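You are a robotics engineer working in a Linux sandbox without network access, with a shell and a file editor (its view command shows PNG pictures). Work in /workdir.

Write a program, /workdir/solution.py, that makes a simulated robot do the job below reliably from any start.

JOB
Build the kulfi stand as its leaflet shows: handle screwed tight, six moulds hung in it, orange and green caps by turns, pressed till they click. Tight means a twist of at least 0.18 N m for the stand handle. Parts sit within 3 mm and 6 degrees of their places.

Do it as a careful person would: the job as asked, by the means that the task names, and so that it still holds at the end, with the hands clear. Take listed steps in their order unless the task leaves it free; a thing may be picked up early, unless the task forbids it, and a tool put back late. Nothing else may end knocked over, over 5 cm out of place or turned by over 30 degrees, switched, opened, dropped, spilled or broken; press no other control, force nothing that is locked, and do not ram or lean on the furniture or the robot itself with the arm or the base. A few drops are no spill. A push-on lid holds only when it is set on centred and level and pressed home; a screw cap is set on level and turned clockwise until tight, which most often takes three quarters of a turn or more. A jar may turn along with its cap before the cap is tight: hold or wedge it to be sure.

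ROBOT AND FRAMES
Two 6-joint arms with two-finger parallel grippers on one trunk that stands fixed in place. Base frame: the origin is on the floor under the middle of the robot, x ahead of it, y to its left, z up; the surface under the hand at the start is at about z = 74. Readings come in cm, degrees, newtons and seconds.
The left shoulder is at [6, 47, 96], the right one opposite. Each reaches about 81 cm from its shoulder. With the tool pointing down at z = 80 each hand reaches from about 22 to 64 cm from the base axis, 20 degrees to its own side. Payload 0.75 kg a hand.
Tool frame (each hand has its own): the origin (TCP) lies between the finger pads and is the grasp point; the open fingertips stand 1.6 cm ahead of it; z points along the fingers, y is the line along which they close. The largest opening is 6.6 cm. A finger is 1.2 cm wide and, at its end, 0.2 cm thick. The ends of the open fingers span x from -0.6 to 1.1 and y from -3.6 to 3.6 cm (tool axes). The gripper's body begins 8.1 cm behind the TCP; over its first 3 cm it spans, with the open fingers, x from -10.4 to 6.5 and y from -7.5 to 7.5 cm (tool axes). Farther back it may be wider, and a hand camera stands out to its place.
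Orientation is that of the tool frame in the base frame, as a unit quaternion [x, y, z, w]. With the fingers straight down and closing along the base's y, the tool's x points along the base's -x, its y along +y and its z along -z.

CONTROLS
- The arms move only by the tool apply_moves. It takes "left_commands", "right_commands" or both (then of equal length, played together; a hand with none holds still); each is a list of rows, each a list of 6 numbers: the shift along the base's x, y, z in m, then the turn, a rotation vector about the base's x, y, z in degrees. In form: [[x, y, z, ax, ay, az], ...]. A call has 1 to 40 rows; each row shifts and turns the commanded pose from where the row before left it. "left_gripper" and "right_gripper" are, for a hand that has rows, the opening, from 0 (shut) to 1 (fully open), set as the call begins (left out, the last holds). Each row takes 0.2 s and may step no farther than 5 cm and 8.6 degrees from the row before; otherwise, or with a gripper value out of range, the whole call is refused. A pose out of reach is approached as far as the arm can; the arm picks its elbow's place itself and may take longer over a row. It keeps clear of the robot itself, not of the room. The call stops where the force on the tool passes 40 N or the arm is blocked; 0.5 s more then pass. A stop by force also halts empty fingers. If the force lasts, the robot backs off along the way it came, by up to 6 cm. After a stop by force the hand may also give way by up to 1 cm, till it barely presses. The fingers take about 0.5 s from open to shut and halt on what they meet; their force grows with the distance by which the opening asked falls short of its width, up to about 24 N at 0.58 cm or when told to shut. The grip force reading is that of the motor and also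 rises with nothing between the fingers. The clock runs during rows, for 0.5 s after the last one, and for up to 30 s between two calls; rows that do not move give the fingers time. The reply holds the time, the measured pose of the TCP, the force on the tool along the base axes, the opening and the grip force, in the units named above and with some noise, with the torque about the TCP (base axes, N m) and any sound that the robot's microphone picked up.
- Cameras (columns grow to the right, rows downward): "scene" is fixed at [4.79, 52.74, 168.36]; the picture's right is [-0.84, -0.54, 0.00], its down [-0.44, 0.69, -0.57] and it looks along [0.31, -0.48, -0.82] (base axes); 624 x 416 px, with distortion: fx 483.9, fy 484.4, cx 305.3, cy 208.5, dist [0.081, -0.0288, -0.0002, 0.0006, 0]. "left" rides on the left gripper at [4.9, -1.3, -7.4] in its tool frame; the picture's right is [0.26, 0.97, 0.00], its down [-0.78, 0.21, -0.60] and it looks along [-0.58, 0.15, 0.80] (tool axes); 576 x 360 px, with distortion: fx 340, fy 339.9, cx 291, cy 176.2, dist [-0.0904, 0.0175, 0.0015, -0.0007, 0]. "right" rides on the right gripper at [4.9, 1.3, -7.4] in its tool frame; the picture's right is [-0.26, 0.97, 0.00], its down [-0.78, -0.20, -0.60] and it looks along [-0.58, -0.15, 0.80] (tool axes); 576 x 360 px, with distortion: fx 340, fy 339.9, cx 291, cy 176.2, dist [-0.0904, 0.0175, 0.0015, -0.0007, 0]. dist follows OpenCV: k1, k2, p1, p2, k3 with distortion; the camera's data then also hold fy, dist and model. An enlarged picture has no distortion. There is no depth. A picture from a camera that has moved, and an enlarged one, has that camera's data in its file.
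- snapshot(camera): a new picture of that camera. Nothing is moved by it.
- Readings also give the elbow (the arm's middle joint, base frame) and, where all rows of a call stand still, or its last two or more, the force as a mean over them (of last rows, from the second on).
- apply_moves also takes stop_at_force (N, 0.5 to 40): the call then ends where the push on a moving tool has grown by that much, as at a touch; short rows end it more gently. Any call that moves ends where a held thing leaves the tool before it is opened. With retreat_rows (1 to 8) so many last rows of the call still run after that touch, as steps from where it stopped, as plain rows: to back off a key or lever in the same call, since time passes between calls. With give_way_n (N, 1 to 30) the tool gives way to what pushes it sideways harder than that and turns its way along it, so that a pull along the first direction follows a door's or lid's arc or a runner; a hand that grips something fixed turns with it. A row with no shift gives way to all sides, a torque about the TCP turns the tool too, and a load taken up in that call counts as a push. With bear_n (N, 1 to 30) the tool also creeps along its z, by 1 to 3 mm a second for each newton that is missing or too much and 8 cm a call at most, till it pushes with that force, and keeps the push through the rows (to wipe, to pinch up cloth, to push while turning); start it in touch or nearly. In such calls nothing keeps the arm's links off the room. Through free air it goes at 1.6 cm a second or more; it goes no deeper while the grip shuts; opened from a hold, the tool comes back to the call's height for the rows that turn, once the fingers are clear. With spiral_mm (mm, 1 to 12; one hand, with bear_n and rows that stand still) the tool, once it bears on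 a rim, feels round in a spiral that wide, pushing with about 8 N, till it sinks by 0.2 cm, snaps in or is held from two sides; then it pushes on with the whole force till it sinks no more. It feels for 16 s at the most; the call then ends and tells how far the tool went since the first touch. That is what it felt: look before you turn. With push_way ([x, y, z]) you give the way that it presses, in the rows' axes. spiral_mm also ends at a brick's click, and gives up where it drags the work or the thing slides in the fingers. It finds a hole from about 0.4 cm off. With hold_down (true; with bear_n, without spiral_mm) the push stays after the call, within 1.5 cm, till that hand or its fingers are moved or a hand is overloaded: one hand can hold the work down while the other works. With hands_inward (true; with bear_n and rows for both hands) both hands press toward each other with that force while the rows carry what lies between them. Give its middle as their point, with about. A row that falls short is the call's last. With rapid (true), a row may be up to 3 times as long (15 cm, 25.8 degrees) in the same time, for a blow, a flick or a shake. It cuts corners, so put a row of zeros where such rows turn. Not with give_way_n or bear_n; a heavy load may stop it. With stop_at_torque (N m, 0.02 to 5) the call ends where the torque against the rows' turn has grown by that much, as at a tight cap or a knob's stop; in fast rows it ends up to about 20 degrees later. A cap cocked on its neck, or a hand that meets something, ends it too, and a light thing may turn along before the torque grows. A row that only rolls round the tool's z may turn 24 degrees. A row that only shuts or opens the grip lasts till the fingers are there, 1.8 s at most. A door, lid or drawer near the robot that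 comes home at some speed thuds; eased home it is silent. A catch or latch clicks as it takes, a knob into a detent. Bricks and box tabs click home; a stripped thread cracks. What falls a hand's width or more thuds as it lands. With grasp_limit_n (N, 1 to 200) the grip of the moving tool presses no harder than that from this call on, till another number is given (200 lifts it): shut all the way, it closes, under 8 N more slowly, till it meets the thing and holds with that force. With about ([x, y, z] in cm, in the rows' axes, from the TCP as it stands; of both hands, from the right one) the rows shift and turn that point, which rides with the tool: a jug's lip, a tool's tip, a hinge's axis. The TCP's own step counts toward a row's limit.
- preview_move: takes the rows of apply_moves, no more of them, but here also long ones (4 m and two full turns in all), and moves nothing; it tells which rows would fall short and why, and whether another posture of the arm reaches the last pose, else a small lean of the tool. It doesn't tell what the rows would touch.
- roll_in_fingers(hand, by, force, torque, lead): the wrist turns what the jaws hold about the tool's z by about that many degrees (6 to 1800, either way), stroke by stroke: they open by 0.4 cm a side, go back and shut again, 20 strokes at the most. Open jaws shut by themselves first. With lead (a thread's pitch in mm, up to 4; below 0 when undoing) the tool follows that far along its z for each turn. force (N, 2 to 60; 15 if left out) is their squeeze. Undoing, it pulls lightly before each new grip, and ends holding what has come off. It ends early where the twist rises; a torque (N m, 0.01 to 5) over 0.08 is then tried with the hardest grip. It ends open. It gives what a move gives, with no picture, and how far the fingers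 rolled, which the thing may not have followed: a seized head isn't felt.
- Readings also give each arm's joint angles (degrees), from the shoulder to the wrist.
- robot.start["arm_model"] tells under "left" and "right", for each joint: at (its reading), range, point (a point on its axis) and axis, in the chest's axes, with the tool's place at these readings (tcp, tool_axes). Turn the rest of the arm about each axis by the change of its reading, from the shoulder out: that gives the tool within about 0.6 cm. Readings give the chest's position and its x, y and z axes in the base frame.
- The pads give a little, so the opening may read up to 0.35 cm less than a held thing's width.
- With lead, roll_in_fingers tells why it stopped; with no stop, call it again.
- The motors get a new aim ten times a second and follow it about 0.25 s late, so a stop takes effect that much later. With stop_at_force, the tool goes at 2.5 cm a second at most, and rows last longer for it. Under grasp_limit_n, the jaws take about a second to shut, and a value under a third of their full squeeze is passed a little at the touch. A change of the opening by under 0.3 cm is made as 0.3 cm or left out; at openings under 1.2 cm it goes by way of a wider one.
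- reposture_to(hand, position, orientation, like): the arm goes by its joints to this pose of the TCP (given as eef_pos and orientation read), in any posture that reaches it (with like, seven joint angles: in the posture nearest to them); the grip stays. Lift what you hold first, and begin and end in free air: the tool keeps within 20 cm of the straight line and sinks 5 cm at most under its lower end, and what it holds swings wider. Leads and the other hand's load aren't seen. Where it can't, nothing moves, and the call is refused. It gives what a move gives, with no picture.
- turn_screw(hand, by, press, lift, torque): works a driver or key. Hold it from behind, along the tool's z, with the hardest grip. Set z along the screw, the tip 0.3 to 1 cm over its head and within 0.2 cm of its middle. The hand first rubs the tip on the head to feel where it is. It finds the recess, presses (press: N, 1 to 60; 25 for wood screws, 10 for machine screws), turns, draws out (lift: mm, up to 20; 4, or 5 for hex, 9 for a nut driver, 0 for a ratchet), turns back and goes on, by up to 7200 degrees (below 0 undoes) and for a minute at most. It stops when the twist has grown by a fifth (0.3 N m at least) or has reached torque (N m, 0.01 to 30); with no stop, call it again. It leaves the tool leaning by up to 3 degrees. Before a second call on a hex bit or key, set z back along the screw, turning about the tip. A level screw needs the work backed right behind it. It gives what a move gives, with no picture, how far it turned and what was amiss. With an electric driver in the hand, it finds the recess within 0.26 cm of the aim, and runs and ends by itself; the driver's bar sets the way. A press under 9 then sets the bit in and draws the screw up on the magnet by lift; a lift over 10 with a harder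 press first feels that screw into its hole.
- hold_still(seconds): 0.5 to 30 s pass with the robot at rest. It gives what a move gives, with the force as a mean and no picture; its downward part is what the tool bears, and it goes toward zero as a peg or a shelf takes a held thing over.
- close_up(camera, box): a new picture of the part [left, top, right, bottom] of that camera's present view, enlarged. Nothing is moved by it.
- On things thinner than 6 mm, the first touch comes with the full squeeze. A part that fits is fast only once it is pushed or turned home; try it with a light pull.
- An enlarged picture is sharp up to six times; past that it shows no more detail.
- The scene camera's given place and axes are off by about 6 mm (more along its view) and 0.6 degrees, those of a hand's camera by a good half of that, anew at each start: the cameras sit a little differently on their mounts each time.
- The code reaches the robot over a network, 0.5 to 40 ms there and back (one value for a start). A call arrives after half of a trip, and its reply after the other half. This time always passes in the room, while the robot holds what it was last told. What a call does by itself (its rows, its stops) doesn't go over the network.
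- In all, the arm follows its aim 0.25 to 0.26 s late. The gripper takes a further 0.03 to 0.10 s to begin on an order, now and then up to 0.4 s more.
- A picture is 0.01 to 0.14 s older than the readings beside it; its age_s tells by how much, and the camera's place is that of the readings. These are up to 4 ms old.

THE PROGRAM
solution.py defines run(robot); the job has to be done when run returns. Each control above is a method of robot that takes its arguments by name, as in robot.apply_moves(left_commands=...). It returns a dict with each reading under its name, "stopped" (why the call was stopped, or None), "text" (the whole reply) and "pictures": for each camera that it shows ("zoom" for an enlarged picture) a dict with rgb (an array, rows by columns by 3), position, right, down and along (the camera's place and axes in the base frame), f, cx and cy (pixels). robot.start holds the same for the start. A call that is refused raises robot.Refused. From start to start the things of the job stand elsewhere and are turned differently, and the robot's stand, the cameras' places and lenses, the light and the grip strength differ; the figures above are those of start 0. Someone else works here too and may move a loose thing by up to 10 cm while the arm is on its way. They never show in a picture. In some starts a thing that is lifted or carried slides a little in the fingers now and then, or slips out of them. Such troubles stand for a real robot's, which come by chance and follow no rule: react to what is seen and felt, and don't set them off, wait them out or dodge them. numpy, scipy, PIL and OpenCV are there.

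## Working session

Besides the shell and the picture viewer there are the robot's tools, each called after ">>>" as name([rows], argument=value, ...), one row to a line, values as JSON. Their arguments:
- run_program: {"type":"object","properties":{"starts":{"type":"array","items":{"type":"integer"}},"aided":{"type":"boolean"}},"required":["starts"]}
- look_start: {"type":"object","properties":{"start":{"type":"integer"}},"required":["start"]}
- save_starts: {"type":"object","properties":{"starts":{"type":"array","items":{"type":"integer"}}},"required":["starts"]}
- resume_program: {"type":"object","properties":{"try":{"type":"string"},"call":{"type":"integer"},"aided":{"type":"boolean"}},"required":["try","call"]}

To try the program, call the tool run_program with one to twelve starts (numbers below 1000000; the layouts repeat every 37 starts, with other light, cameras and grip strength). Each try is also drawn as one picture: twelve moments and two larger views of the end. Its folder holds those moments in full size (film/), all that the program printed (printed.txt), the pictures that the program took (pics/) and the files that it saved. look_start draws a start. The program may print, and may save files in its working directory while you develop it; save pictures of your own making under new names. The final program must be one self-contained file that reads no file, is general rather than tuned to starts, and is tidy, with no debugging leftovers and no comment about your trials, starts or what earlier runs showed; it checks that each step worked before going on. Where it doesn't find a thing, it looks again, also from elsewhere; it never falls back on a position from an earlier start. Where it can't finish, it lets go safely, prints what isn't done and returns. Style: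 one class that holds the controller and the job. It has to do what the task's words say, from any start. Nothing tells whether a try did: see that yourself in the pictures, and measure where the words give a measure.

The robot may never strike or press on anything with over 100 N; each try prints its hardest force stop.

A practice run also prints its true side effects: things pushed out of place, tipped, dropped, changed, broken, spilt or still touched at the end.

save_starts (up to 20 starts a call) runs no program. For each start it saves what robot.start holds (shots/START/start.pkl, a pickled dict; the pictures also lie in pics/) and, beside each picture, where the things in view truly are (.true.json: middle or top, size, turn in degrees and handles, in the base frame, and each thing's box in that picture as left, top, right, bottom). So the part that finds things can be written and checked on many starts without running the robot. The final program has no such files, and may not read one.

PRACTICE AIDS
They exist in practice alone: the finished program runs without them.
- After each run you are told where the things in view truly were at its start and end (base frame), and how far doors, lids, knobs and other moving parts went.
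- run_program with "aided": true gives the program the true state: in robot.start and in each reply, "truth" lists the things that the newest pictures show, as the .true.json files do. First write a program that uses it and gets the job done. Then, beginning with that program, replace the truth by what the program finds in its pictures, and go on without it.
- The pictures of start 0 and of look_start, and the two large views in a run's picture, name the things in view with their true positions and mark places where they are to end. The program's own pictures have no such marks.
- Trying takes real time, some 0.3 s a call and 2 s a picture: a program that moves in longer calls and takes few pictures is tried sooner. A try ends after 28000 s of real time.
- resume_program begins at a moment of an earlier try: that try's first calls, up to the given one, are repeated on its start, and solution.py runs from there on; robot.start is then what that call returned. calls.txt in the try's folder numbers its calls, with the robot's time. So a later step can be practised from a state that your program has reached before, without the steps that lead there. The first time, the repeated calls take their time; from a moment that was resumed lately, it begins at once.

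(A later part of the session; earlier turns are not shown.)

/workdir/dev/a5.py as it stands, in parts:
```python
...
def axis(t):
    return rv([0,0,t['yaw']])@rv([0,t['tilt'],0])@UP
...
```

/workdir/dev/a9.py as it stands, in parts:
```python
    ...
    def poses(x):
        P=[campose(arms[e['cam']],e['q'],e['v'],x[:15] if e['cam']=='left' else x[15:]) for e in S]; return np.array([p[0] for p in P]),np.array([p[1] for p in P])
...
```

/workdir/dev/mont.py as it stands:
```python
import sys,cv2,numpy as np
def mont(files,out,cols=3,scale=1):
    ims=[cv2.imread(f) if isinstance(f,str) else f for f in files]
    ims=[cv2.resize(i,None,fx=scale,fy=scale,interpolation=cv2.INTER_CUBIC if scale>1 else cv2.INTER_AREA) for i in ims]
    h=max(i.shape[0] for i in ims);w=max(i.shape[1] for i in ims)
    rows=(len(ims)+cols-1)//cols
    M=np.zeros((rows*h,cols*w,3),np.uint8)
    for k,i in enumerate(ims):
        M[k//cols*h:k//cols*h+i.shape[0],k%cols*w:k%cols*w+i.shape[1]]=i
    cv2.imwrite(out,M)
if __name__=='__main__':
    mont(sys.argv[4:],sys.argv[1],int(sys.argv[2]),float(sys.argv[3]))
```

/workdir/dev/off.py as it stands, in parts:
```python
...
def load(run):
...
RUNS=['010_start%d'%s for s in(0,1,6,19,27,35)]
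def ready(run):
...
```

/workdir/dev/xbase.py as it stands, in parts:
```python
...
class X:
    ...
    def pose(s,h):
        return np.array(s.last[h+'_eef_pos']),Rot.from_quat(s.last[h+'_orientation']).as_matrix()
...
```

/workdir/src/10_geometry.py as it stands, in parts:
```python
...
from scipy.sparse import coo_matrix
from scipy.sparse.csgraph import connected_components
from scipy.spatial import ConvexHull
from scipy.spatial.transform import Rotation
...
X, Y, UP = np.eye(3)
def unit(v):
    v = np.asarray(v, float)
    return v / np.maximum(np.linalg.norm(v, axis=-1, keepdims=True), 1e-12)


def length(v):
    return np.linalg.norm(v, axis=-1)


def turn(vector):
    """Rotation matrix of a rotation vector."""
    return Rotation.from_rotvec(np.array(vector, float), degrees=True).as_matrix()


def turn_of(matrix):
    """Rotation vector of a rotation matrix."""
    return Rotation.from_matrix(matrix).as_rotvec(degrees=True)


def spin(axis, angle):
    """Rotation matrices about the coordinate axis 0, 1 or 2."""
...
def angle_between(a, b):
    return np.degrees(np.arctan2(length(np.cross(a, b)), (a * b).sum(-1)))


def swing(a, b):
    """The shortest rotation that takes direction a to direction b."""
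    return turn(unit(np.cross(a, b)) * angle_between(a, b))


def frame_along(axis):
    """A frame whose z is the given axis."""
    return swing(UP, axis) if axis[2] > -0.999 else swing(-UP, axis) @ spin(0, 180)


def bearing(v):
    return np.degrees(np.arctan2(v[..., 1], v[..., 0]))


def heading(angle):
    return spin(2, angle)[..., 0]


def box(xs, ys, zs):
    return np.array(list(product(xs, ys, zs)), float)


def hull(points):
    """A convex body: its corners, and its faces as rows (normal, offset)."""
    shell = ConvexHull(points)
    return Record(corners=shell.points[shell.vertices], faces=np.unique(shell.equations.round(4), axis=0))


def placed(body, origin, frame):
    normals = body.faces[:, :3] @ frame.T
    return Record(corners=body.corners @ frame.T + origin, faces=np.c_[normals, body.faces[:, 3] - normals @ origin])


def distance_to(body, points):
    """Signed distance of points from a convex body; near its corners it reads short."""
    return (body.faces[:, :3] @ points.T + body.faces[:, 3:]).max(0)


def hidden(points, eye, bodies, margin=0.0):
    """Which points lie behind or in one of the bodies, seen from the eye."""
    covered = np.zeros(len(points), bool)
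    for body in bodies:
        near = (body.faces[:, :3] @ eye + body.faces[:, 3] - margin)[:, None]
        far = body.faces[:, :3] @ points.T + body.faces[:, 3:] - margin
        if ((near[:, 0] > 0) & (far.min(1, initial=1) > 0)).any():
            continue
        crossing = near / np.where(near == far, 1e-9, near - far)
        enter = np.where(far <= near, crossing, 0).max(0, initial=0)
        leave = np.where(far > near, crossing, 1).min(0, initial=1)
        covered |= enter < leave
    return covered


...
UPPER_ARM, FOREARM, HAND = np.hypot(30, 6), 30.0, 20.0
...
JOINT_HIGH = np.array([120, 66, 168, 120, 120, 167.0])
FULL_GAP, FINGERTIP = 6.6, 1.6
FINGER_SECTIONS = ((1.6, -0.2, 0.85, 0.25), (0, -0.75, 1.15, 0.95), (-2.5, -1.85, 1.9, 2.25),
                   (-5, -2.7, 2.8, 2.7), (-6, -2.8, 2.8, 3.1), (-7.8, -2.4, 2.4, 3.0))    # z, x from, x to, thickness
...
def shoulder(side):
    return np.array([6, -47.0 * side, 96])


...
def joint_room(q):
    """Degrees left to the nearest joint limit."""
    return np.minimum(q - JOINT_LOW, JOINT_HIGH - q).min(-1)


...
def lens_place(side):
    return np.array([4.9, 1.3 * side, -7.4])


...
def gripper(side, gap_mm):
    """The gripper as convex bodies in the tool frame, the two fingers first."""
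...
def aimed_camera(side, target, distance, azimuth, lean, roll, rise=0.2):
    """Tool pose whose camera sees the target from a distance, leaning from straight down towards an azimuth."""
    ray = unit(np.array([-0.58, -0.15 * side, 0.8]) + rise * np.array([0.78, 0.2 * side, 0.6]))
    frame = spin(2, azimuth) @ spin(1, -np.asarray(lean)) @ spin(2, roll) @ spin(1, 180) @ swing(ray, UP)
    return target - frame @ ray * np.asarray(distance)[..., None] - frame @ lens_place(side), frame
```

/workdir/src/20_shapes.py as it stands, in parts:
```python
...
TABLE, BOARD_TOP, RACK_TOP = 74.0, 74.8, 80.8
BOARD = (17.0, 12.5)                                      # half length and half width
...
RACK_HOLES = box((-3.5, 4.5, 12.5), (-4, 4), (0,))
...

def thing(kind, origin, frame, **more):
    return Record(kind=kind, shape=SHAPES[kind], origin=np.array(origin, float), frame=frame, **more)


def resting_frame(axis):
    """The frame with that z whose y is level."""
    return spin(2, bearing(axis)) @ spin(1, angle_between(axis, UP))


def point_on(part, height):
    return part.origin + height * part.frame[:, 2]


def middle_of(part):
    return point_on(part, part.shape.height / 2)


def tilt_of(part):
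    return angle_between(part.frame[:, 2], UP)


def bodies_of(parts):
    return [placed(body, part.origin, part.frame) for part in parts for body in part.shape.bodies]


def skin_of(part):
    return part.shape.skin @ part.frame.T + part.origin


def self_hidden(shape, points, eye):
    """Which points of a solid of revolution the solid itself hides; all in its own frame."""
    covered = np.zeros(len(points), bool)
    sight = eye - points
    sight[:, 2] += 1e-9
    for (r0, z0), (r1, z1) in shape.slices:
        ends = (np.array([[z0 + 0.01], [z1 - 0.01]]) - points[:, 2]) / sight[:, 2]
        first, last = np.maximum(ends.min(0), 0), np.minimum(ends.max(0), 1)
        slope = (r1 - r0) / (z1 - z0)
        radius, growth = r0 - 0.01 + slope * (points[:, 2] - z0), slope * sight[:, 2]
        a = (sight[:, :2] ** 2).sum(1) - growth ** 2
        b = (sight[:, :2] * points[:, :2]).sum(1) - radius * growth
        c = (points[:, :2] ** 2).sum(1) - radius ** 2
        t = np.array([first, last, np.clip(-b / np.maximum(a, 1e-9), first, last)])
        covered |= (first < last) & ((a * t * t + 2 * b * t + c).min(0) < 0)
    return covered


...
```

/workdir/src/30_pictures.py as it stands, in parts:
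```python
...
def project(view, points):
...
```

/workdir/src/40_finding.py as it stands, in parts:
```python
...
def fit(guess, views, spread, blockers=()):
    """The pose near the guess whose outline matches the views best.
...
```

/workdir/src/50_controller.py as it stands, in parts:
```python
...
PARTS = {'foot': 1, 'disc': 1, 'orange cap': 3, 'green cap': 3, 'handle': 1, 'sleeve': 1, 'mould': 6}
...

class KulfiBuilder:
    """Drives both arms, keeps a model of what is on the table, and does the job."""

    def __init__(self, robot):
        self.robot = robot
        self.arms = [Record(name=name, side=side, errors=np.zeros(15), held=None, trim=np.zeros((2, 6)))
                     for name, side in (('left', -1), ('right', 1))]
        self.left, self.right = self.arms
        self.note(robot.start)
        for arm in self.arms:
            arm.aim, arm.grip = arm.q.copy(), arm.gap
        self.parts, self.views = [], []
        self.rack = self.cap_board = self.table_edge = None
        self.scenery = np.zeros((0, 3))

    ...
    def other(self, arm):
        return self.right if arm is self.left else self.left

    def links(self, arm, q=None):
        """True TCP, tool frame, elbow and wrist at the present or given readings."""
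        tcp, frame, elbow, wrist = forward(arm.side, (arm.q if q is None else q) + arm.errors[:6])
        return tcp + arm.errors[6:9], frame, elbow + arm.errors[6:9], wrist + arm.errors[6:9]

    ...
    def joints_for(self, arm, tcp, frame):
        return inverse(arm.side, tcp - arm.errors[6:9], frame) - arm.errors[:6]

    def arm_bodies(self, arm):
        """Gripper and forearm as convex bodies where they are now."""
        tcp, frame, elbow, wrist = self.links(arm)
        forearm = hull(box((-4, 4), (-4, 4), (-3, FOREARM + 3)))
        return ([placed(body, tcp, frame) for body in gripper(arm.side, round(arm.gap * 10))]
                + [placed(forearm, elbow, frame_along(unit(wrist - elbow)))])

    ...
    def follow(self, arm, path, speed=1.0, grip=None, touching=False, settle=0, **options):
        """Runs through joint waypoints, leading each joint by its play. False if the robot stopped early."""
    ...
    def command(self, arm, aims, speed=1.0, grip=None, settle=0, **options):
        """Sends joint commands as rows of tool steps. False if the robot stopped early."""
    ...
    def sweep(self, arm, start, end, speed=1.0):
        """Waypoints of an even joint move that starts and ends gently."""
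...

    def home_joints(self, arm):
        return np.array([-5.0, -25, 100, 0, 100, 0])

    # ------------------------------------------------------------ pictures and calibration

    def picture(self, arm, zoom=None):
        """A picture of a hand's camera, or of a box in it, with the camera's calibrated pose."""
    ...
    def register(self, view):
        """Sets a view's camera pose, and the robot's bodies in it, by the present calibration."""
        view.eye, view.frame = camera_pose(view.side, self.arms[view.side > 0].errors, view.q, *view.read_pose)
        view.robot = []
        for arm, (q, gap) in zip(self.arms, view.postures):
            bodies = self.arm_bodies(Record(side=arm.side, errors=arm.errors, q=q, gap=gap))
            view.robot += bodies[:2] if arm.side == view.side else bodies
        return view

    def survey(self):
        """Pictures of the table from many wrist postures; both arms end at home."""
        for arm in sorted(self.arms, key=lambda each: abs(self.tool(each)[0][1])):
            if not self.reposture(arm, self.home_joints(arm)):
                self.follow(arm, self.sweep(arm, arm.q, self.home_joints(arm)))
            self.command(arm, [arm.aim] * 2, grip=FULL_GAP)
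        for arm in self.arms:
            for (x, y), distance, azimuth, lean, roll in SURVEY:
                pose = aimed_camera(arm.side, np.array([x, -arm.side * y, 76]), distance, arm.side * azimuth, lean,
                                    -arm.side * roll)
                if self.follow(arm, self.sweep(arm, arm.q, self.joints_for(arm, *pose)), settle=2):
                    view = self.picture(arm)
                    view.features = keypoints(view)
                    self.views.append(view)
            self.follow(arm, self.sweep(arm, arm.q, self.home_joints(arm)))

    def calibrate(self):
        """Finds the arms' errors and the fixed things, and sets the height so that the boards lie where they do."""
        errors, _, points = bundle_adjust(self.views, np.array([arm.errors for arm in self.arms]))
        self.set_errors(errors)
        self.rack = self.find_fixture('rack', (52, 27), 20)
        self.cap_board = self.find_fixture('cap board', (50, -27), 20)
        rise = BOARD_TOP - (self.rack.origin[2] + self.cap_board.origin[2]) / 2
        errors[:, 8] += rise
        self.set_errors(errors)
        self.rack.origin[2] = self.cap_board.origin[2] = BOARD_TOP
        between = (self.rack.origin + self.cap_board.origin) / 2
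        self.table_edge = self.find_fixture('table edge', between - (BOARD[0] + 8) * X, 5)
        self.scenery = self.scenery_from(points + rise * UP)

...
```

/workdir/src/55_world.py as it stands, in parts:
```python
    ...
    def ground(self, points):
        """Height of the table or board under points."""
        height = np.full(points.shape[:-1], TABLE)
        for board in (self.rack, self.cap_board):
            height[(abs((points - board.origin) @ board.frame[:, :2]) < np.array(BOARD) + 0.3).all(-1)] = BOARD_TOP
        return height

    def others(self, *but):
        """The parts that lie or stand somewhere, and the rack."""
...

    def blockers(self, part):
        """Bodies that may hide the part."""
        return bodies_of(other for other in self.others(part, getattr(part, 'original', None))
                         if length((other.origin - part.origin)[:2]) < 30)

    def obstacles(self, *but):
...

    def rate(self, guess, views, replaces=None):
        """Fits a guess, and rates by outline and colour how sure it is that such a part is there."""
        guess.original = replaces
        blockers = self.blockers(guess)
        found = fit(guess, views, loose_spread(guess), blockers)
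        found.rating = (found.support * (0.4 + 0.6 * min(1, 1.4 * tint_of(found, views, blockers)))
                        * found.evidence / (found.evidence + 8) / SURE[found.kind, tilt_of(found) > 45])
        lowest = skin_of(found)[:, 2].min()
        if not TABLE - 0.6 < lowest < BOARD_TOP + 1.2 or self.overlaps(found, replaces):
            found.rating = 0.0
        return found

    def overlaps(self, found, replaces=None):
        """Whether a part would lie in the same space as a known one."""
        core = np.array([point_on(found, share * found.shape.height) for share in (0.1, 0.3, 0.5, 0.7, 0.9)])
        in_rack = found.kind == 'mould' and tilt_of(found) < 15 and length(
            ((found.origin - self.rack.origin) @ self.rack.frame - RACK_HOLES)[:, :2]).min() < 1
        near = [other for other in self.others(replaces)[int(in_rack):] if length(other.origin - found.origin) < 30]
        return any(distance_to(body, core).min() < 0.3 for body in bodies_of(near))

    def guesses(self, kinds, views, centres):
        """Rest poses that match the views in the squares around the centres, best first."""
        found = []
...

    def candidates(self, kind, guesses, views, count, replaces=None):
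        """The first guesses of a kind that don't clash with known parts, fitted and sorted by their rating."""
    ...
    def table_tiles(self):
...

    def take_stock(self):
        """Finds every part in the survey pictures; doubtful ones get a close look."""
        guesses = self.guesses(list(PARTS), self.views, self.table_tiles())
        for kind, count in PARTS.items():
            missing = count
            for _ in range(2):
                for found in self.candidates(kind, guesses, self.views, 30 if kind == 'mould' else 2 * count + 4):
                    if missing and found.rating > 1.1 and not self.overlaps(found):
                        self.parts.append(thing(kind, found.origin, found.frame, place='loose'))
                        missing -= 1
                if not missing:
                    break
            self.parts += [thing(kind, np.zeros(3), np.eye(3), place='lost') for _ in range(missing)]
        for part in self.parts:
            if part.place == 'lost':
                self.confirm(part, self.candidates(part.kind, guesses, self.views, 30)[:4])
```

```bash
cd /workdir
cat > dev/t8.py <<'E'
from off import *
import json
# all truth of a start
for s in range(37):
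    T={}
    for f in glob.glob('/workdir/shots/%d/pics/*.true.json'%s):
        J=json.load(open(f))
        for t in (J if isinstance(J,list) else J.get('things',[])):
            if 'centre' in t: T[t['name'],tuple(t['centre'])]=t
    if s==0: print(list(T.values())[:2], set(k[0] for k in T))
    print(s,len(T),sum('mould' in k[0] for k in T),sum('cap' in k[0] for k in T),end=' | ')
E
cd dev && python3 t8.py; cat a9.py | head -40
```

```text
[{'name': 'kulfi stand foot', 'centre': [49.8, -4.5, 79.1], 'size': [15.2, 15.2, 10.2], 'yaw': -173.0, 'tilt': 0, 'foot_top_z': [74.0, 84.2], 'box': [6, 36, 118, 73]}, {'name': 'black sleeve', 'centre': [33.0, 33.8, 77.7], 'size': [2.0, 2.0, 5.8], 'yaw': -40.0, 'tilt': 0, 'foot_top_z': [74.8, 80.6], 'box': [451, 23, 501, 66]}] {'orange cap', 'stand handle', 'holed disc', 'kulfi stand foot', 'kulfi mould', 'black sleeve', 'green cap'}
0 16 6 6 | 1 16 6 6 | 2 16 6 6 | 3 16 6 6 | 4 16 6 6 | 5 16 6 6 | 6 16 6 6 | 7 16 6 6 | 8 16 6 6 | 9 16 6 6 | 10 16 6 6 | 11 16 6 6 | 12 16 6 6 | 13 16 6 6 | 14 16 6 6 | 15 16 6 6 | 16 16 6 6 | 17 16 6 6 | 18 16 6 6 | 19 16 6 6 | 20 16 6 7 | 21 16 6 6 | 22 16 6 6 | 23 16 6 6 | 24 16 6 6 | 25 16 6 6 | 26 16 6 6 | 27 16 6 6 | 28 16 6 6 | 29 16 6 6 | 30 16 6 6 | 31 16 6 6 | 32 16 6 6 | 33 16 6 6 | 34 16 6 6 | 35 16 6 6 | 36 16 6 6 | from ba0 import *
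run='runs/008_start2'
D=pickle.load(open(run+'/log.pkl','rb')); L=[e for e in D['log'] if e['cam']!='scene']
arms={h:Arm(h) for h in('left','right')}
def qof(e,h):
    q=np.array(e['read'][h+'_joint angles'])[IDX]
    S=arms[h].ik(np.array(e['read'][h+'_eef_pos']),Rot.from_quat(e['read'][h+'_orientation']).as_matrix())
    return min(S,key=lambda a:abs(a-q).sum()) if S else q
for e in L: e['v']=View(e['pic']); e['q']=qof(e,e['cam'])
import os
if not os.path.exists('tmp/cal8.pkl'):
    S=[e for e in L if e['tag']=='cal']
    for h in arms:
        m=fmask([e['v'] for e in S if e['cam']==h])
        for e in S:
            if e['cam']==h: e['v'].mask=m
    F=[feats(e['v']) for e in S]
    T=tracks(F,[(i,j) for i in range(len(S)) for j in range(i)]); print(len(T[0]),np.bincount(T[0]))
    def poses(x):
        P=[campose(arms[e['cam']],e['q'],e['v'],x[:15] if e['cam']=='left' else x[15:]) for e in S]; return np.array([p[0] for p in P]),np.array([p[1] for p in P])
    base=np.r_[1,2,2,4,4,4,[1]*3,[.4]*3,[.4]*3]
    x,e,X,sd,w0=adjust(poses,np.r_[base,base],*T)
    print(np.median(np.linalg.norm(e,axis=1))); print(x.reshape(2,-1)); print(sd.reshape(2,-1)); print(pickle.load(open('tmp/cal6.pkl','rb'))[0].reshape(2,-1))
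    pickle.dump(x,open('tmp/cal8.pkl','wb'))
x=pickle.load(open('tmp/cal8.pkl','rb')); cal=dict(left=x[:15],right=x[15:])
for e in L: e['v'].R,e['v'].t=campose(arms[e['cam']],e['q'],e['v'],cal[e['cam']])
def carve(G):
    cnt=np.zeros(G.shape[:-1],np.int8)
    for e in L:
        if e['tag']!='grip': continue
        p,R=fkx(arms['left'],qof(e,'left'),cal['left']); v=e['v']
        uv=v.proj(G@R.T+p); h,w=v.free.shape
        bright=v.rgb.astype(int); bright=((bright[...,0]-bright[...,2])>32)|(bright.max(2)>115)
        cnt+=v.inside(uv)&bright[np.clip(uv[...,1]+.5,0,h-1).astype(int),np.clip(uv[...,0]+.5,0,w-1).astype(int)]
    return cnt==0
if __name__=='__main__':
    out=[]
    for z in (1.7,1.5,1.2,.8,.4,0,-.5,-1,-2,-3,-4,-5,-6,-7,-7.5,-8,-8.5,-9,-10,-11,-12,-14,-16,-18):
        xs=np.arange(-12,8,.05);ys=np.arange(-9,9,.05); G=np.stack([*np.meshgrid(xs,ys,indexing='ij'),np.full((len(xs),len(ys)),z)],-1); m=carve(G)
        if z>-7.7:
```

View /workdir/runs/010_start1/film.png

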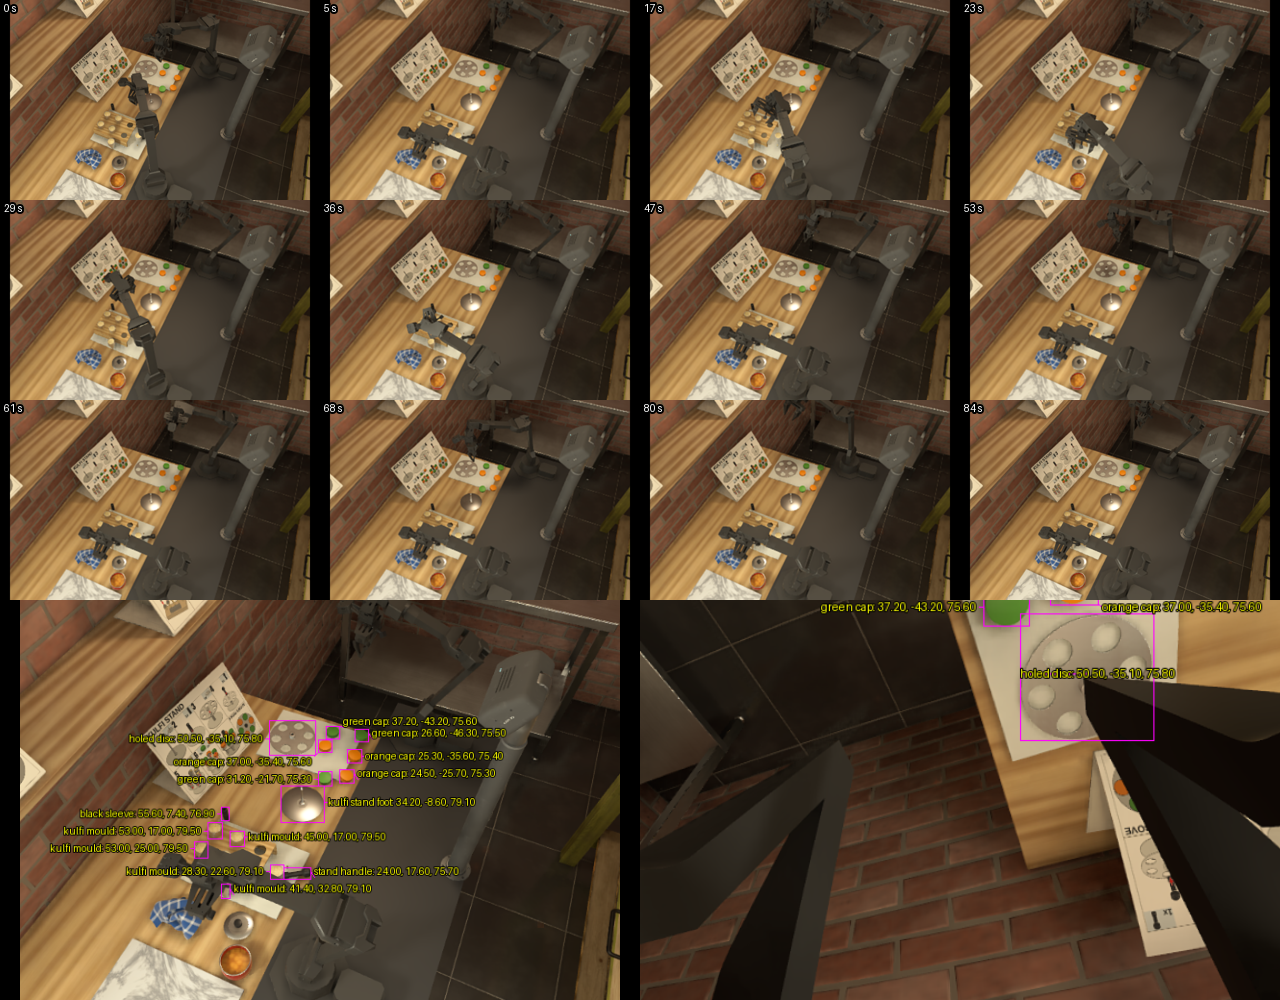

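```bash
cd /workdir && python3 - <<'E'
import re
p='src/20_shapes.py'; s=open(p).read()
s=s.replace('''def self_hidden(shape''','''def hold_of(kind, height, depth, lean, across=0.25):
    """A thing's pose in the tool frame: gripped at a height on its axis, with the tool leaning from that axis."""
    frame = spin(1, 180 - lean).T
    return thing(kind, np.array([across, 0, depth]) - height * frame[:, 2], frame)


def carried(hold, tcp, frame):
    """Where a held thing is."""
    return thing(hold.kind, tcp + frame @ hold.origin, frame @ hold.frame)


def seen_from(part, tcp, frame):
    """A thing's pose in a tool's frame."""
    return thing(part.kind, (part.origin - tcp) @ frame, frame.T @ part.frame)


def tool_for(hold, origin, frame):
    """The tool poses that put a held thing at given poses."""
    tool = frame @ hold.frame.T
    return origin - tool @ hold.origin, tool


def self_hidden(shape''')
s=s.replace('''def thing(kind''','''GRIPS = {    # width, and ways to hold it: (height of the grasp on the thing, depth of the grasp in the fingers)
    'foot': (0.8, [(8.3, 0.5)]),
    'sleeve': (2.0, [(4.9, 0.6), (5.0, 1.0)]),
    'disc': (2.4, [(1.45, 0.8)]),
    'handle': (2.95, [(7.15, 0.6)]),
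    'mould': (4.2, [(7.3, 0.6), (7.7, 0.9)]),
    'orange cap': (4.8, [(0.95, 0.9)]),
    'green cap': (4.8, [(0.95, 0.9)]),
}


def thing(kind''').replace("}\n\n\nGRIPS","}\nGRIPS")
open(p,'w').write(s)
p='src/10_geometry.py'; s=open(p).read()
s=s.replace("import connected_components","import connected_components, dijkstra")
s=s.replace('''def hidden(points''','''def skin_of_bodies(bodies):
    """Points that fill convex bodies coarsely."""
    shares = np.array([0, 0.25, 0.5])[:, None, None, None]
    return np.concatenate([(shares * b.corners[:, None] + (1 - shares) * b.corners).reshape(-1, 3) for b in bodies])


def hidden(points''')
open(p,'w').write(s)
E
cat > src/60_planning.py <<'E'

    # ------------------------------------------------------------ planning

    def surroundings(self, arm, *but):
        """Points that the arm has to keep clear of."""
        return np.r_[self.obstacles(*but), skin_of_bodies(self.arm_bodies(self.other(arm)))]

    def room(self, bodies, origin, frame, points, raised=0.0):
        """How far bodies, given in a frame, stay from the points and the ground.

        Beside the mould board, where other things lie, the ground counts as raised.
        """
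        local = (points - origin) @ frame
        corners = np.concatenate([body.corners for body in bodies])
        local = local[((local > corners.min(0) - 3) & (local < corners.max(0) + 3)).all(1)]
        corners = corners @ frame.T + origin
        beside = (corners - self.rack.origin) @ self.rack.frame[:, 1] > BOARD[1] + 4
        return min((corners[:, 2] - self.ground(corners) - raised * beside).min(),
                   *(distance_to(body, local).min(initial=3) for body in bodies))

    def hand_room(self, arm, q, gap, points):
        """The least room that fingers, gripper and forearm have in a posture."""
        tcp, frame, elbow, wrist = self.links(arm, q)
        bodies = gripper(arm.side, round(gap * 10))
        forearm = frame_along(unit(wrist - elbow))
        return min(self.room(bodies[:2], tcp, frame, points), self.room(bodies[2:], tcp, frame, points, 4.5) - 0.3,
                   self.room([FOREARM_BODY], elbow, forearm, points[points[:, 2] > wrist[2] - 8]) - 0.5)

    def travel_room(self, arm, q, points):
        """The least room of the hand and what it holds; a load away from the table counts as having none."""
        room = self.hand_room(arm, q, arm.gap, points)
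        if arm.held is None:
            return room
        load = carried(arm.hold, *self.tool(arm, q))
        inside = min((middle_of(load) - self.table_edge.origin) @ self.table_edge.frame[:, 0],
                     (middle_of(load) - self.cap_board.origin) @ self.cap_board.frame[:, 1] + BOARD[1] + 3)
        return min(room, inside, self.room(load.shape.bodies, load.origin, load.frame, points, 4.5))

    def route(self, arm, goal, margin):
        """The shortest chain of joint postures to the goal that keeps a margin, or None."""
        points = self.surroundings(arm)
        ends = np.array([arm.q, goal])
        tcps, frames = self.tool(arm, ends)
        inward = unit((shoulder(arm.side) - tcps) * [1, 1, 0])
        vias = [self.joints_for(arm, tcps + up * UP + back * inward, frames) for up in (3, 7, 12, 19) for back in (0, 7)]
        vias += [self.joints_for(arm, tcps - back * frames[:, :, 2], frames) for back in (5, 12)]
        chance = np.random.default_rng(0)
        between = ends[0] + chance.random((40, 1)) * (ends[1] - ends[0])
        vias += [between + chance.normal([0, -15, -5, 0, 0, 0], [12, 12, 18, 20, 20, 20], (40, 6)), [HOME]]
        nodes = np.array([*ends] + [q for q in np.concatenate(vias)
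                                    if joint_room(q) > 0 and self.travel_room(arm, q, points) > margin])
        places = self.tool(arm, nodes)[0]
        cost = (length(places[:, None] - places) + 0.15 * length(nodes[:, None] - nodes) + 3
                + 0.4 * np.maximum(places[:, 2], places[:, None, 2]) - 0.4 * TABLE)
        end_rooms = np.array([self.travel_room(arm, q, points) for q in ends])

        @lru_cache(None)
        def is_free(i, j):
            for q in self.sweep(arm, nodes[i], nodes[j], 0.4):
                needed = min(margin, (end_rooms - 0.25 + 0.15 * length(self.tool(arm, q)[0] - tcps)).min())
                if self.travel_room(arm, q, points) < needed:
                    return False
            return True

        while True:
            before = dijkstra(cost, indices=1, return_predecessors=True)[1]
            if before[0] < 0:
                return None
            chain = [0]
            while chain[-1] != 1 and is_free(chain[-1], before[chain[-1]]):
                chain.append(before[chain[-1]])
            if chain[-1] == 1:
                return nodes[chain]
            cost[chain[-1], before[chain[-1]]] = cost[before[chain[-1]], chain[-1]] = 0

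    def way_out(self, part):
        """Shifts that take a part from where it lies up into free air, first sideways if it lies under something."""
        if self.rack_hole_of(part) is not None:
            return np.outer([1, 3, 5, 7.5], UP)
        points = self.obstacles(part)
        start = min(0.3, self.room(part.shape.bodies, part.origin + 0.5 * UP, part.frame, points))
        best, best_room = None, -np.inf
        for distance, azimuth in [(0, 0), *product((1.5, 3, 5, 7), range(0, 360, 30))]:
            aside = [0.5 * UP + share * distance * heading(azimuth) for share in (0.33, 0.67, 1)]
            way = np.array(aside[:3 if distance else 0] + [aside[-1] + up * UP for up in (0.7, 2, 4)])
            room = min(self.room(part.shape.bodies, part.origin + shift, part.frame, points)
                       for shift in [*way, way[-1] + 2 * UP])
            if room > start - 0.15:
                return way
            if room > best_room:
                best, best_room = way, room
        return best

    def spot_of(self, part):
        """Where a part is, as a spot to take it from."""
        return thing(part.kind, part.origin, part.frame, way=self.way_out(part), part=part)

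    def visits(self, arm, hold, spots):
        """The ways to have a held thing at one of the spots that the joints allow, cheapest first.

        Each has the postures on the way in with open fingers, and those on the way out with the thing.
        """
        found = []
        for spot in spots:
            tcps, tools = tool_for(hold, spot.origin, spot.frame @ spin(2, np.arange(0, 360, 15.0)))
            places = np.concatenate([tcps[:, None] - BACK[:, None] * tools[:, None, :, 2], tcps[:, None] + spot.way], 1)
            qs = self.joints_for(arm, places, tools[:, None])
            spare = joint_room(qs).min(1)
            cost = (0.008 * angle_between(tools[:, :, 2], -UP) + 4 * tools[:, 2, 1] ** 2 + np.maximum(2 - spare / 7, 0) ** 2
                    + 0.001 * length(qs[:, 0] - HOME) + getattr(spot, 'cost', 0))
            found += [Record(arm=arm, hold=hold, spot=spot, cost=cost[k], tcp=tcps[k], frame=tools[k],
                             empty=qs[k, :len(BACK)], laden=qs[k, len(BACK):])
                      for k in np.flatnonzero((spare > 2) & (np.ptp(qs, axis=1).max(1) < 90))]
        return sorted(found, key=lambda visit: visit.cost)

    def best_visit(self, visits, points, limit=np.inf):
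        """The visit that is cheapest once its tightness is counted, with the opening that suits it; or None."""
        best = None
        for visit in visits:
            if visit.cost >= limit:
                break
            arm, width = visit.arm, GRIPS[visit.hold.kind][0]
            near = np.r_[points[length(points - visit.tcp) < 45], skin_of(visit.spot)]
            for spare in (1.6, 1.1, 0.7):
                room = self.hand_room(arm, visit.empty[0], width + spare, near)
                for q in visit.empty[1:] if room > TIGHTEST else ():
                    room = min(room, self.hand_room(arm, q, width + spare, near))
                for q in visit.laden if room > TIGHTEST else ():
                    room = min(room, self.hand_room(arm, q, width, near[:-len(visit.spot.shape.skin)]))
                cost = visit.cost + max(2.4 - 4 * room, 0) ** 2 + 0.3 * (1.6 - spare)
                if room > TIGHTEST and cost < limit:
                    best, limit = Record(**{**vars(visit), 'cost': cost, 'opening': width + spare}), cost
                if room > spare / 2 - 0.35 or room < -0.4:
                    break
        return best

    def holds_for(self, kind):
        """Ways to hold a kind of thing, each with a cost."""
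        return [(hold_of(kind, height, depth, lean), 0.012 * abs(lean) + 0.2 * rank)
                for rank, (height, depth) in enumerate(GRIPS[kind][1]) for lean in range(-130, 131, 10)]

    def plan_transfer(self, start, goals, limit=np.inf):
        """The cheapest way to take a thing from one spot to one of some others with a single grasp, or None."""
        options = []
        for arm in self.arms:
            points = self.surroundings(arm, start.part)
            for hold, cost in self.holds_for(start.kind):
                takes = self.visits(arm, hold, [start])
                puts = takes and self.visits(arm, hold, goals)
                if puts:
                    options.append((cost + takes[0].cost + puts[0].cost, cost, takes, puts, points))
        best = None
        for least, cost, takes, puts, points in sorted(options, key=lambda option: option[0]):
            if least >= limit:
                break
            take = self.best_visit(takes, points, limit - cost - puts[0].cost)
            put = take and self.best_visit(puts, points, limit - cost - take.cost)
            if put:
                limit = cost + take.cost + put.cost
                best = Record(take=take, put=put, cost=limit)
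        return best

    def free_sites(self, radius, *but):
        """Level places on the table with free ground around them, and how much more room each has."""
        edge = self.table_edge
        sites = box(np.arange(radius + 0.7, 42, 1.0), np.arange(-45, 46, 1.0), (0,)) @ edge.frame.T + edge.origin
        rims = self.ground(sites[:, None] + (radius + 0.2) * heading(np.arange(0, 360, 15.0)))
        sites[:, 2] = rims[:, 0]
        sites = sites[(np.ptp(rims, axis=1) == 0) & (abs((sites - self.rack.origin) @ self.rack.frame[:, 1] + 30) < 42)]
        spare = KDTree(self.obstacles(*but)[:, :2]).query(sites[:, :2])[0] - radius
        return sites[spare > 0.4], spare[spare > 0.4]
E
python3 - <<'E'
p='/workdir/src/10_geometry.py'; s=open(p).read()
s=s.replace("import ConvexHull","import ConvexHull, KDTree")
s=s.replace("FULL_GAP, FINGERTIP = 6.6, 1.6\n","HOME = np.array([-5.0, -25, 100, 0, 100, 0])\nFULL_GAP, FINGERTIP = 6.6, 1.6\nFOREARM_BODY = hull(box((-4, 4), (-4, 4), (-3, FOREARM + 3)))\n")
open(p,'w').write(s)
p='/workdir/src/50_controller.py'; s=open(p).read()
s=s.replace("        forearm = hull(box((-4, 4), (-4, 4), (-3, FOREARM + 3)))\n","").replace("placed(forearm, elbow","placed(FOREARM_BODY, elbow")
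s=s.replace("""    def home_joints(self, arm):
        return np.array([-5.0, -25, 100, 0, 100, 0])

""","").replace("self.home_joints(arm)","HOME")
s=s.replace("held=None, trim","held=None, hold=None, trim")
s=s.replace("\n\n\nclass KulfiBuilder","\nBACK = np.array([0, 2, 4.5, 7.5])    # distances from a grasp on the open hand's way in and out\nTIGHTEST = 0.12\n\n\nclass KulfiBuilder")
open(p,'w').write(s)
p='/workdir/src/55_world.py'; s=open(p).read()
s=s.replace('''        in_rack = found.kind == 'mould' and tilt_of(found) < 15 and length(
            ((found.origin - self.rack.origin) @ self.rack.frame - RACK_HOLES)[:, :2]).min() < 1
''','''        in_rack = self.rack_hole_of(found) is not None
''')
s=s.replace('''    def overlaps(self''','''    def rack_hole_of(self, part):
        """The number of the rack's hole in which a mould hangs, or None."""
        misses = length(((point_on(part, 5.3) - self.rack.origin) @ self.rack.frame - RACK_HOLES)[:, :2])
        return misses.argmin() if part.kind == 'mould' and tilt_of(part) < 20 and misses.min() < 1 else None

    def overlaps(self''')
open(p,'w').write(s)
E
cat > dev/sim0.py <<'E'
# offline worlds from the truth of the 37 layouts (boards estimated from the seated parts)
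from off import *
import json
def truth(s):
    T={}
    for f in glob.glob('/workdir/shots/%d/pics/*.true.json'%s):
        J=json.load(open(f))
        for t in (J if isinstance(J,list) else J.get('things',[])):
            if 'centre' in t: T[t['name'],tuple(t['centre'])]=t
    return list(T.values())
if __name__=='__main__':
    for r in RUNS:
        d=ready(r); print(r,d.rack.origin,bearing(d.rack.frame[:,0]).round(1),d.cap_board.origin,bearing(d.cap_board.frame[:,0]).round(1),d.table_edge.origin,bearing(d.table_edge.frame[:,0]).round(1), d.scenery[d.scenery[:,2]>83][:,0].min())
E
cd dev && python3 sim0.py
```

```text
010_start0 [45.42 25.4  74.8 ] 2.1 [ 48.7  -29.71  74.8 ] 0.1 [25.06 -3.95 73.33] 0.3 73.95362283112054
010_start1 [40.57 21.31 74.8 ] 0.4 [ 43.29 -34.87  74.8 ] 1.7 [ 19.76 -10.98  74.36] 0.1 67.69682102188635
010_start6 [44.94 26.62 74.8 ] 0.5 [ 45.41 -29.43  74.8 ] 0.5 [24.14  0.8  74.02] 0.5 69.54409656489007
010_start19 [62.36 19.89 74.8 ] -0.1 [ 61.03 -35.43  74.8 ] -0.4 [ 40.17 -10.38  74.07] -0.4 87.26609894367968
010_start27 [49.36 35.46 74.8 ] 0.1 [ 50.56 -20.12  74.8 ] -0.2 [29.55 12.27 74.04] -0.1 79.99096244816675
010_start35 [51.29 15.47 74.8 ] -2.4 [ 51.21 -39.24  74.8 ] 0.5 [ 29.9  -12.89  73.5 ] 0.6 78.47961498285267
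```

```bash
cd /workdir && python3 - <<'E'
p='/workdir/src/60_planning.py'; s=open(p).read()
s=s.replace('''    def spot_of(self, part):
        """Where a part is, as a spot to take it from."""
        return thing(part.kind, part.origin, part.frame, way=self.way_out(part), part=part)
''','''    def spots_of(self, part):
        """Where a part is, as spots to take it from; either end of a lying sleeve may be its top."""
        way = self.way_out(part)
        poses = [(part.origin, part.frame[:, 2])]
        if part.kind == 'sleeve':
            poses.append((point_on(part, part.shape.height), -part.frame[:, 2]))
        return [thing(part.kind, origin, resting_frame(axis), way=way) for origin, axis in poses]
''')
s=s.replace('''    def plan_transfer(self, start, goals, limit=np.inf):
        """The cheapest way to take a thing from one spot to one of some others with a single grasp, or None."""
        options = []
        for arm in self.arms:
            points = self.surroundings(arm, start.part)
            for hold, cost in self.holds_for(start.kind):
                takes = self.visits(arm, hold, [start])''','''    def plan_transfer(self, part, starts, goals, limit=np.inf):
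        """The cheapest way to take a part from one of some spots to one of some others with one grasp, or None."""
        options = []
        for arm in self.arms:
            points = self.obstacles(part)
            for hold, cost in self.holds_for(part.kind):
                takes = self.visits(arm, hold, starts)''')
s+='''
    def viewpoints(self, arm, point, distances, leans, points, seen=()):
        """Free postures from which the arm's camera sees a point: near the present one, unlike the views seen."""
        grid = np.array(list(product(distances, range(0, 360, 15), leans, range(0, 360, 20))), float).T
        tcps, frames = aimed_camera(arm.side, point, *grid)
        qs, eyes = self.joints_for(arm, tcps, frames), tcps + frames @ lens_place(arm.side)
        cost = 0.004 * length(qs - arm.q) + 0.02 * grid[0] + np.maximum(1 - joint_room(qs) / 12, 0)
        for view in seen:
            cost += 3 * np.maximum(1 - angle_between(eyes - point, view.eye - point) / 60, 0)
        bodies = bodies_of(part for part in self.others() if length(middle_of(part) - point) > 2.5)
        for k in [k for k in np.argsort(cost) if joint_room(qs[k]) > 3][:200]:
            if not hidden(point[None], eyes[k], bodies)[0] and self.hand_room(arm, qs[k], FULL_GAP, points) > 2.5:
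                yield qs[k]
'''
open(p,'w').write(s)
E
cat > src/65_handling.py <<'E'

    # ------------------------------------------------------------ going places

    def travel(self, arm, goal):
        """Goes to a posture around everything known. False if there is no way or the arm was stopped."""
        other = self.other(arm)
        if abs(other.q - HOME).max() > 10 and other.held is None and self.crowds(arm, goal):
            self.travel(other, HOME)
        for margin, speed in ((2.2, 0.9), (0.9, 0.4)):
            chain = self.route(arm, goal, margin)
            if chain is not None:
                speed *= 1 if arm.held is None else 0.7
                path = np.concatenate([self.sweep(arm, a, b, speed) for a, b in zip(chain, chain[1:])])
                return self.follow(arm, path, settle=1)
        return False

    def crowds(self, arm, goal):
        """Whether the other arm is near the direct way to a posture."""
        points = skin_of_bodies(self.arm_bodies(self.other(arm)))
        for q in np.linspace(arm.q, goal, 8):
            tcp, _, _, wrist = self.links(arm, q)
            if min(length(points - tcp).min(), length(points - (tcp + wrist) / 2).min()) < 15:
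                return True
        return False

    def glide(self, arm, tcp, frame, step=1.0, **options):
        """Moves the tool straight to a pose, by so many cm a row."""
        start, facing = self.tool(arm)
        rotation = turn_of(frame @ facing.T)
        count = int(max(length(tcp - start), length(rotation) / 4) / step) + 1
        shares = np.arange(1, count + 1)[:, None] / count
        path = self.joints_for(arm, start + shares * (tcp - start), turn(shares * rotation) @ facing)
        return abs(np.diff(path, axis=0, prepend=[arm.q])).max() < 30 and self.follow(arm, path, **options)

    def miss_of(self, arm, tcp, frame, point):
        """How far a point that rides with the tool is from where it would be with the tool at a pose."""
        now, facing = self.tool(arm)
        return now + facing @ point - tcp - frame @ point

    def settle_at(self, arm, tcp, frame, point=(0, 0, 0), tolerance=0.08, step=1.0):
        """Moves to a pose in free air, and corrects until a point on the tool is there."""
        for _ in range(6):
            if not self.glide(arm, tcp, frame, step, settle=1):
                return False
            miss = self.miss_of(arm, tcp, frame, point)
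            if length(miss * [1, 1, 0.3]) < tolerance:
                break
        return length(miss) < 0.6

    def set_grip(self, arm, gap, **options):
        return self.command(arm, [arm.aim] * 2, grip=gap, **options)

    # ------------------------------------------------------------ looking

    def close_picture(self, arm, point, radius):
        """An enlarged picture of what lies around a point."""
        tcp, frame = self.tool(arm)
        lens = self.lenses[arm.side]
        view = Record(**vars(lens))
        view.eye, view.frame = tcp + frame @ lens.eye, frame @ lens.frame
        size = np.array(lens.rgb.shape[1::-1])
        half = size * min(0.5, radius * lens.focal[0] / length(point - view.eye) / size[1])
        centre = np.clip(project(view, point), half, size - half)
        return self.picture(arm, [*(centre - half), *(centre + half)] if half[1] < 0.4 * size[1] else None)

    def look_at(self, point, radius, count=2, distances=(22, 28, 35), leans=(15, 30, 45), arms=None):
        """Enlarged pictures of a place from different sides, by the free hands."""
        views = []
        arms = arms or sorted(self.arms, key=lambda each: length(shoulder(each.side) - point))
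        for arm in [each for each in arms if each.held is None] * count:
            while len(views) < count:
                q = next(self.viewpoints(arm, point, distances, leans, self.obstacles(), views), None)
                if q is None or not self.travel(arm, q):
                    break
                if arm.grip < FULL_GAP:
                    self.set_grip(arm, FULL_GAP)
                views.append(self.close_picture(arm, point, radius))
        return views

    def move_to(self, part, found):
        part.origin, part.frame = found.origin, found.frame

    # ------------------------------------------------------------ taking and letting go

    def take(self, part, visit):
        """Looks at a part from just before the grasp, grips it and lifts it. False if it isn't in the hand then."""
        arm, hold = visit.arm, visit.hold
        self.move_to(part, visit.spot)
        if not self.travel(arm, visit.empty[-1]):
            return False
        if abs(arm.grip - visit.opening) > 0.1:
            self.set_grip(arm, visit.opening)
        views = [self.picture(arm)]
        found = self.rate(part, views, part)
        if found.rating > 0.8 and length(middle_of(found) - middle_of(part)) < 0.8:
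            tcp, frame = self.grasp_pose(visit, found)
            self.glide(arm, tcp - 4 * frame[:, 2], frame, settle=1)
            views.append(self.picture(arm))
            found = self.rate(thing(part.kind, found.origin, found.frame), views, part)
        if found.rating < 0.8 or length(middle_of(found) - middle_of(part)) >= 0.8:
            part.place = 'doubtful'
            return False
        self.move_to(part, found)
        tcp, frame = self.grasp_pose(visit, found)
        self.settle_at(arm, tcp - 2.2 * frame[:, 2], frame, tolerance=0.15)
        self.glide(arm, tcp, frame, 0.5, settle=1)
        if length(self.miss_of(arm, tcp, frame, np.zeros(3))) > 0.2:
            self.glide(arm, tcp, frame, 0.5, settle=1, touching=True)
        if length(self.miss_of(arm, tcp, frame, np.zeros(3))) < 0.5:
            self.set_grip(arm, 0, settle=1, grasp_limit_n=SQUEEZE.get(part.kind, 200))
            if abs(arm.gap - GRIPS[part.kind][0] + 0.15) < 0.45:
                return self.lift(arm, part, visit.spot.way)
            self.set_grip(arm, visit.opening)
        self.glide(arm, tcp - 6 * frame[:, 2], frame)
        part.place = 'doubtful'
        return False

    def grasp_pose(self, visit, found):
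        """The tool pose of a planned grasp on the part as it has been found since."""
        planned = visit.frame @ visit.hold.frame
        return tool_for(visit.hold, found.origin, swing(planned[:, 2], found.frame[:, 2]) @ planned)

    def lift(self, arm, part, way):
        """Lifts a part that has just been gripped. False if it doesn't come along."""
        tcp, frame = self.tool(arm)
        hold = seen_from(part, tcp, frame)
        axis = unit(hold.frame[:, 2] * [1, 0, 1])
        middle = point_on(hold, GRIPS[part.kind][1][0][0]) * [1, 0, 1]
        arm.hold = thing(part.kind, middle - GRIPS[part.kind][1][0][0] * axis, np.c_[np.cross(Y, axis), Y, axis])
        arm.held, part.place = part, 'hand'
        corners = np.r_[[np.zeros(3)], way]
        shifts = np.concatenate([np.linspace(a, b, int(length(b - a) / 0.7) + 2)[1:] for a, b in zip(corners, corners[1:])])
        self.follow(arm, self.joints_for(arm, tcp + shifts, frame), settle=1)
        return self.still_holds(arm)

    def still_holds(self, arm):
        """Whether the fingers are still on the part; if not, it counts as lost from where the hand is."""
        if arm.gap > 0.45 * GRIPS[arm.held.kind][0]:
            return True
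        self.move_to(arm.held, carried(arm.hold, *self.tool(arm)))
        arm.held.place, arm.held = 'lost', None
        return False

    def measure_hold(self, arm, views):
        """Updates how the part sits in the fingers from pictures taken in the present pose."""
        tcp, frame = self.tool(arm)
        guess = carried(arm.hold, tcp, frame)
        lever = middle_of(guess) - tcp
        turns = frame * [0.7, 3, 0.7]
        spread = np.c_[np.r_[frame * [0.15, 0.04, 0.15], np.zeros((3, 3))],
                       np.r_[np.cross(np.radians(turns.T), lever).T, turns]]
        found = fit(guess, views, spread, self.blockers(guess))
        arm.hold = seen_from(found, tcp, frame)
        return found

    def release(self, arm, opening):
        """Opens the fingers and draws the hand back; gives a picture from there."""
        part = arm.held
        self.move_to(part, carried(arm.hold, *self.tool(arm)))
        self.set_grip(arm, opening)
        arm.held, part.place = None, 'loose'
        tcp, frame = self.tool(arm)
        self.glide(arm, tcp - BACK[1] * frame[:, 2], frame, 0.6)
        self.glide(arm, tcp - BACK[-1] * frame[:, 2], frame, 1.5, settle=1)
        return self.picture(arm)

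    def bring(self, arm, goals):
        """Carries the held part to above the best of the goals. Gives that visit, or None."""
        visit = self.best_visit(self.visits(arm, arm.hold, goals), self.obstacles())
        arrived = visit and self.travel(arm, visit.laden[-1])
        return visit if self.still_holds(arm) and arrived else None

    def placing_pose(self, arm, origin, axis):
        """The tool pose nearest to the present one that has the held part at an origin, along an axis."""
        frame = self.tool(arm)[1] @ arm.hold.frame
        return tool_for(arm.hold, origin, swing(frame[:, 2], axis) @ frame)

    def lower(self, arm, origin, axis, step=0.4):
        """Moves the held part to where it may touch something. Gives how far it stays above that."""
        self.glide(arm, *self.placing_pose(arm, origin, axis), step, settle=1, touching=True)
        return carried(arm.hold, *self.tool(arm)).origin[2] - origin[2]
E
python3 - <<'E'
p='/workdir/src/50_controller.py'; s=open(p).read()
s=s.replace("TIGHTEST = 0.12\n","TIGHTEST = 0.12\nSQUEEZE = {}\n")
s=s.replace("""            view.robot += bodies[:2] if arm.side == view.side else bodies
""","""            view.robot += bodies[:2] if arm.side == view.side else bodies
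        if view.distortion.any():
            tcp, frame = self.tool(self.arms[view.side > 0], view.q)
            self.lenses[view.side] = Record(**{**vars(view), 'eye': (view.eye - tcp) @ frame, 'frame': frame.T @ view.frame})
""")
s=s.replace("self.parts, self.views = [], []","self.parts, self.views, self.lenses = [], [], {}")
s=s.replace("""        self.scenery = self.scenery_from""","""        self.table_edge.origin[2] = TABLE
        self.scenery = self.scenery_from""")
open(p,'w').write(s)
p='/workdir/src/55_world.py'; s=open(p).read()
a=s.index("    def take_stock")
s=s[:a]+'''    def take_stock(self):
        """Finds every part in the survey pictures; the doubtful ones get a close look."""
        guesses = self.guesses(list(PARTS), self.views, self.table_tiles())
        for kind, count in PARTS.items():
            for found in self.candidates(kind, guesses, self.views, 160 if kind == 'mould' else 12):
                if count and found.rating > 0.5 and not self.overlaps(found):
                    self.parts.append(thing(kind, found.origin, found.frame, place='loose' if found.rating > 1 else 'doubtful'))
                    count -= 1
            self.parts += [thing(kind, np.zeros(3), np.eye(3), place='lost') for _ in range(count)]
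'''
s=s.replace('''    def blockers(self, part):
        """Bodies that may hide the part."""
        return bodies_of(other for other in self.others(part, getattr(part, 'original', None))
                         if length((other.origin - part.origin)[:2]) < 30)
''','''    def blockers(self, part, *but):
        """Bodies that may hide the part."""
        return bodies_of(other for other in self.others(part, *but) if length((other.origin - part.origin)[:2]) < 30)
''').replace('''        guess.original = replaces
        blockers = self.blockers(guess)
''','''        blockers = self.blockers(guess, replaces)
''')
open(p,'w').write(s)
E
cat > dev/t9.py <<'E'
from off import *
for r in RUNS if len(sys.argv)<2 else sys.argv[1:]:
    d=ready(r); t0=time.time(); d.table_edge.origin[2]=74
    d.take_stock()
    def err(p):
        T=[t for t in d.truth if p.kind in t['name']]; return min((middle_of(p)-t['centre'] for t in T),key=length)
    sh=np.median([err(p) for p in d.parts if p.place!='lost'],0)
    print(r,sh,*['%s%s %.2f'%(p.kind[:3],{'loose':'','doubtful':'?','lost':'!'}[p.place],length(err(p)-sh)) for p in d.parts],'%.1f'%(time.time()-t0))
    pickle.dump([(p.kind,p.origin,p.frame,p.place) for p in d.parts],open('/workdir/tmp/%s.parts'%r,'wb'))
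E
cd dev; python3 t9.py
```

```text
010_start0 [0.66 0.22 0.15] foo 0.10 dis 0.16 ora 0.27 ora 0.32 ora 0.26 gre 0.24 gre 0.30 gre 0.35 han? 33.37 sle 0.22 mou 0.09 mou 0.12 mou 0.26 mou 0.27 mou 0.25 mou 0.13 28.9
010_start1 [0.18 0.34 0.28] foo 0.21 dis 0.22 ora 0.15 ora 0.13 ora 0.07 gre 0.07 gre 0.19 gre 0.14 han? 0.17 sle 0.20 mou 0.29 mou 0.25 mou 0.24 mou 0.17 mou 0.13 mou 0.22 26.5
010_start6 [-0.34  0.54  0.18] foo 0.19 dis 0.33 ora 0.26 ora 0.16 ora 0.30 gre 0.13 gre 0.34 gre 0.41 han 0.46 sle 0.55 mou 0.40 mou 0.20 mou 0.39 mou 0.33 mou 0.30 mou 0.24 28.1
010_start19 [ 0.76 -0.44  0.1 ] foo 0.09 dis 0.24 ora 0.16 ora 0.26 ora 0.29 gre 0.22 gre 0.33 gre 0.36 han 0.10 sle 0.12 mou 0.28 mou 0.25 mou 0.31 mou 0.11 mou 0.25 mou? 19.44 30.4
010_start27 [ 0.06 -0.23  0.24] foo 0.11 dis 0.17 ora 0.36 ora 0.09 ora 0.37 gre 0.10 gre 0.37 gre 0.43 han 0.15 sle 0.07 mou 0.27 mou 0.17 mou 0.20 mou 0.19 mou 0.13 mou 0.12 29.8
010_start35 [0.42 0.69 0.05] foo 0.21 dis 0.35 ora 0.31 ora 0.25 ora 0.25 gre 0.30 gre 0.43 gre 0.37 han 0.46 sle 0.54 mou 0.44 mou 0.36 mou 0.21 mou 0.40 mou 0.35 mou 0.12 31.1
```

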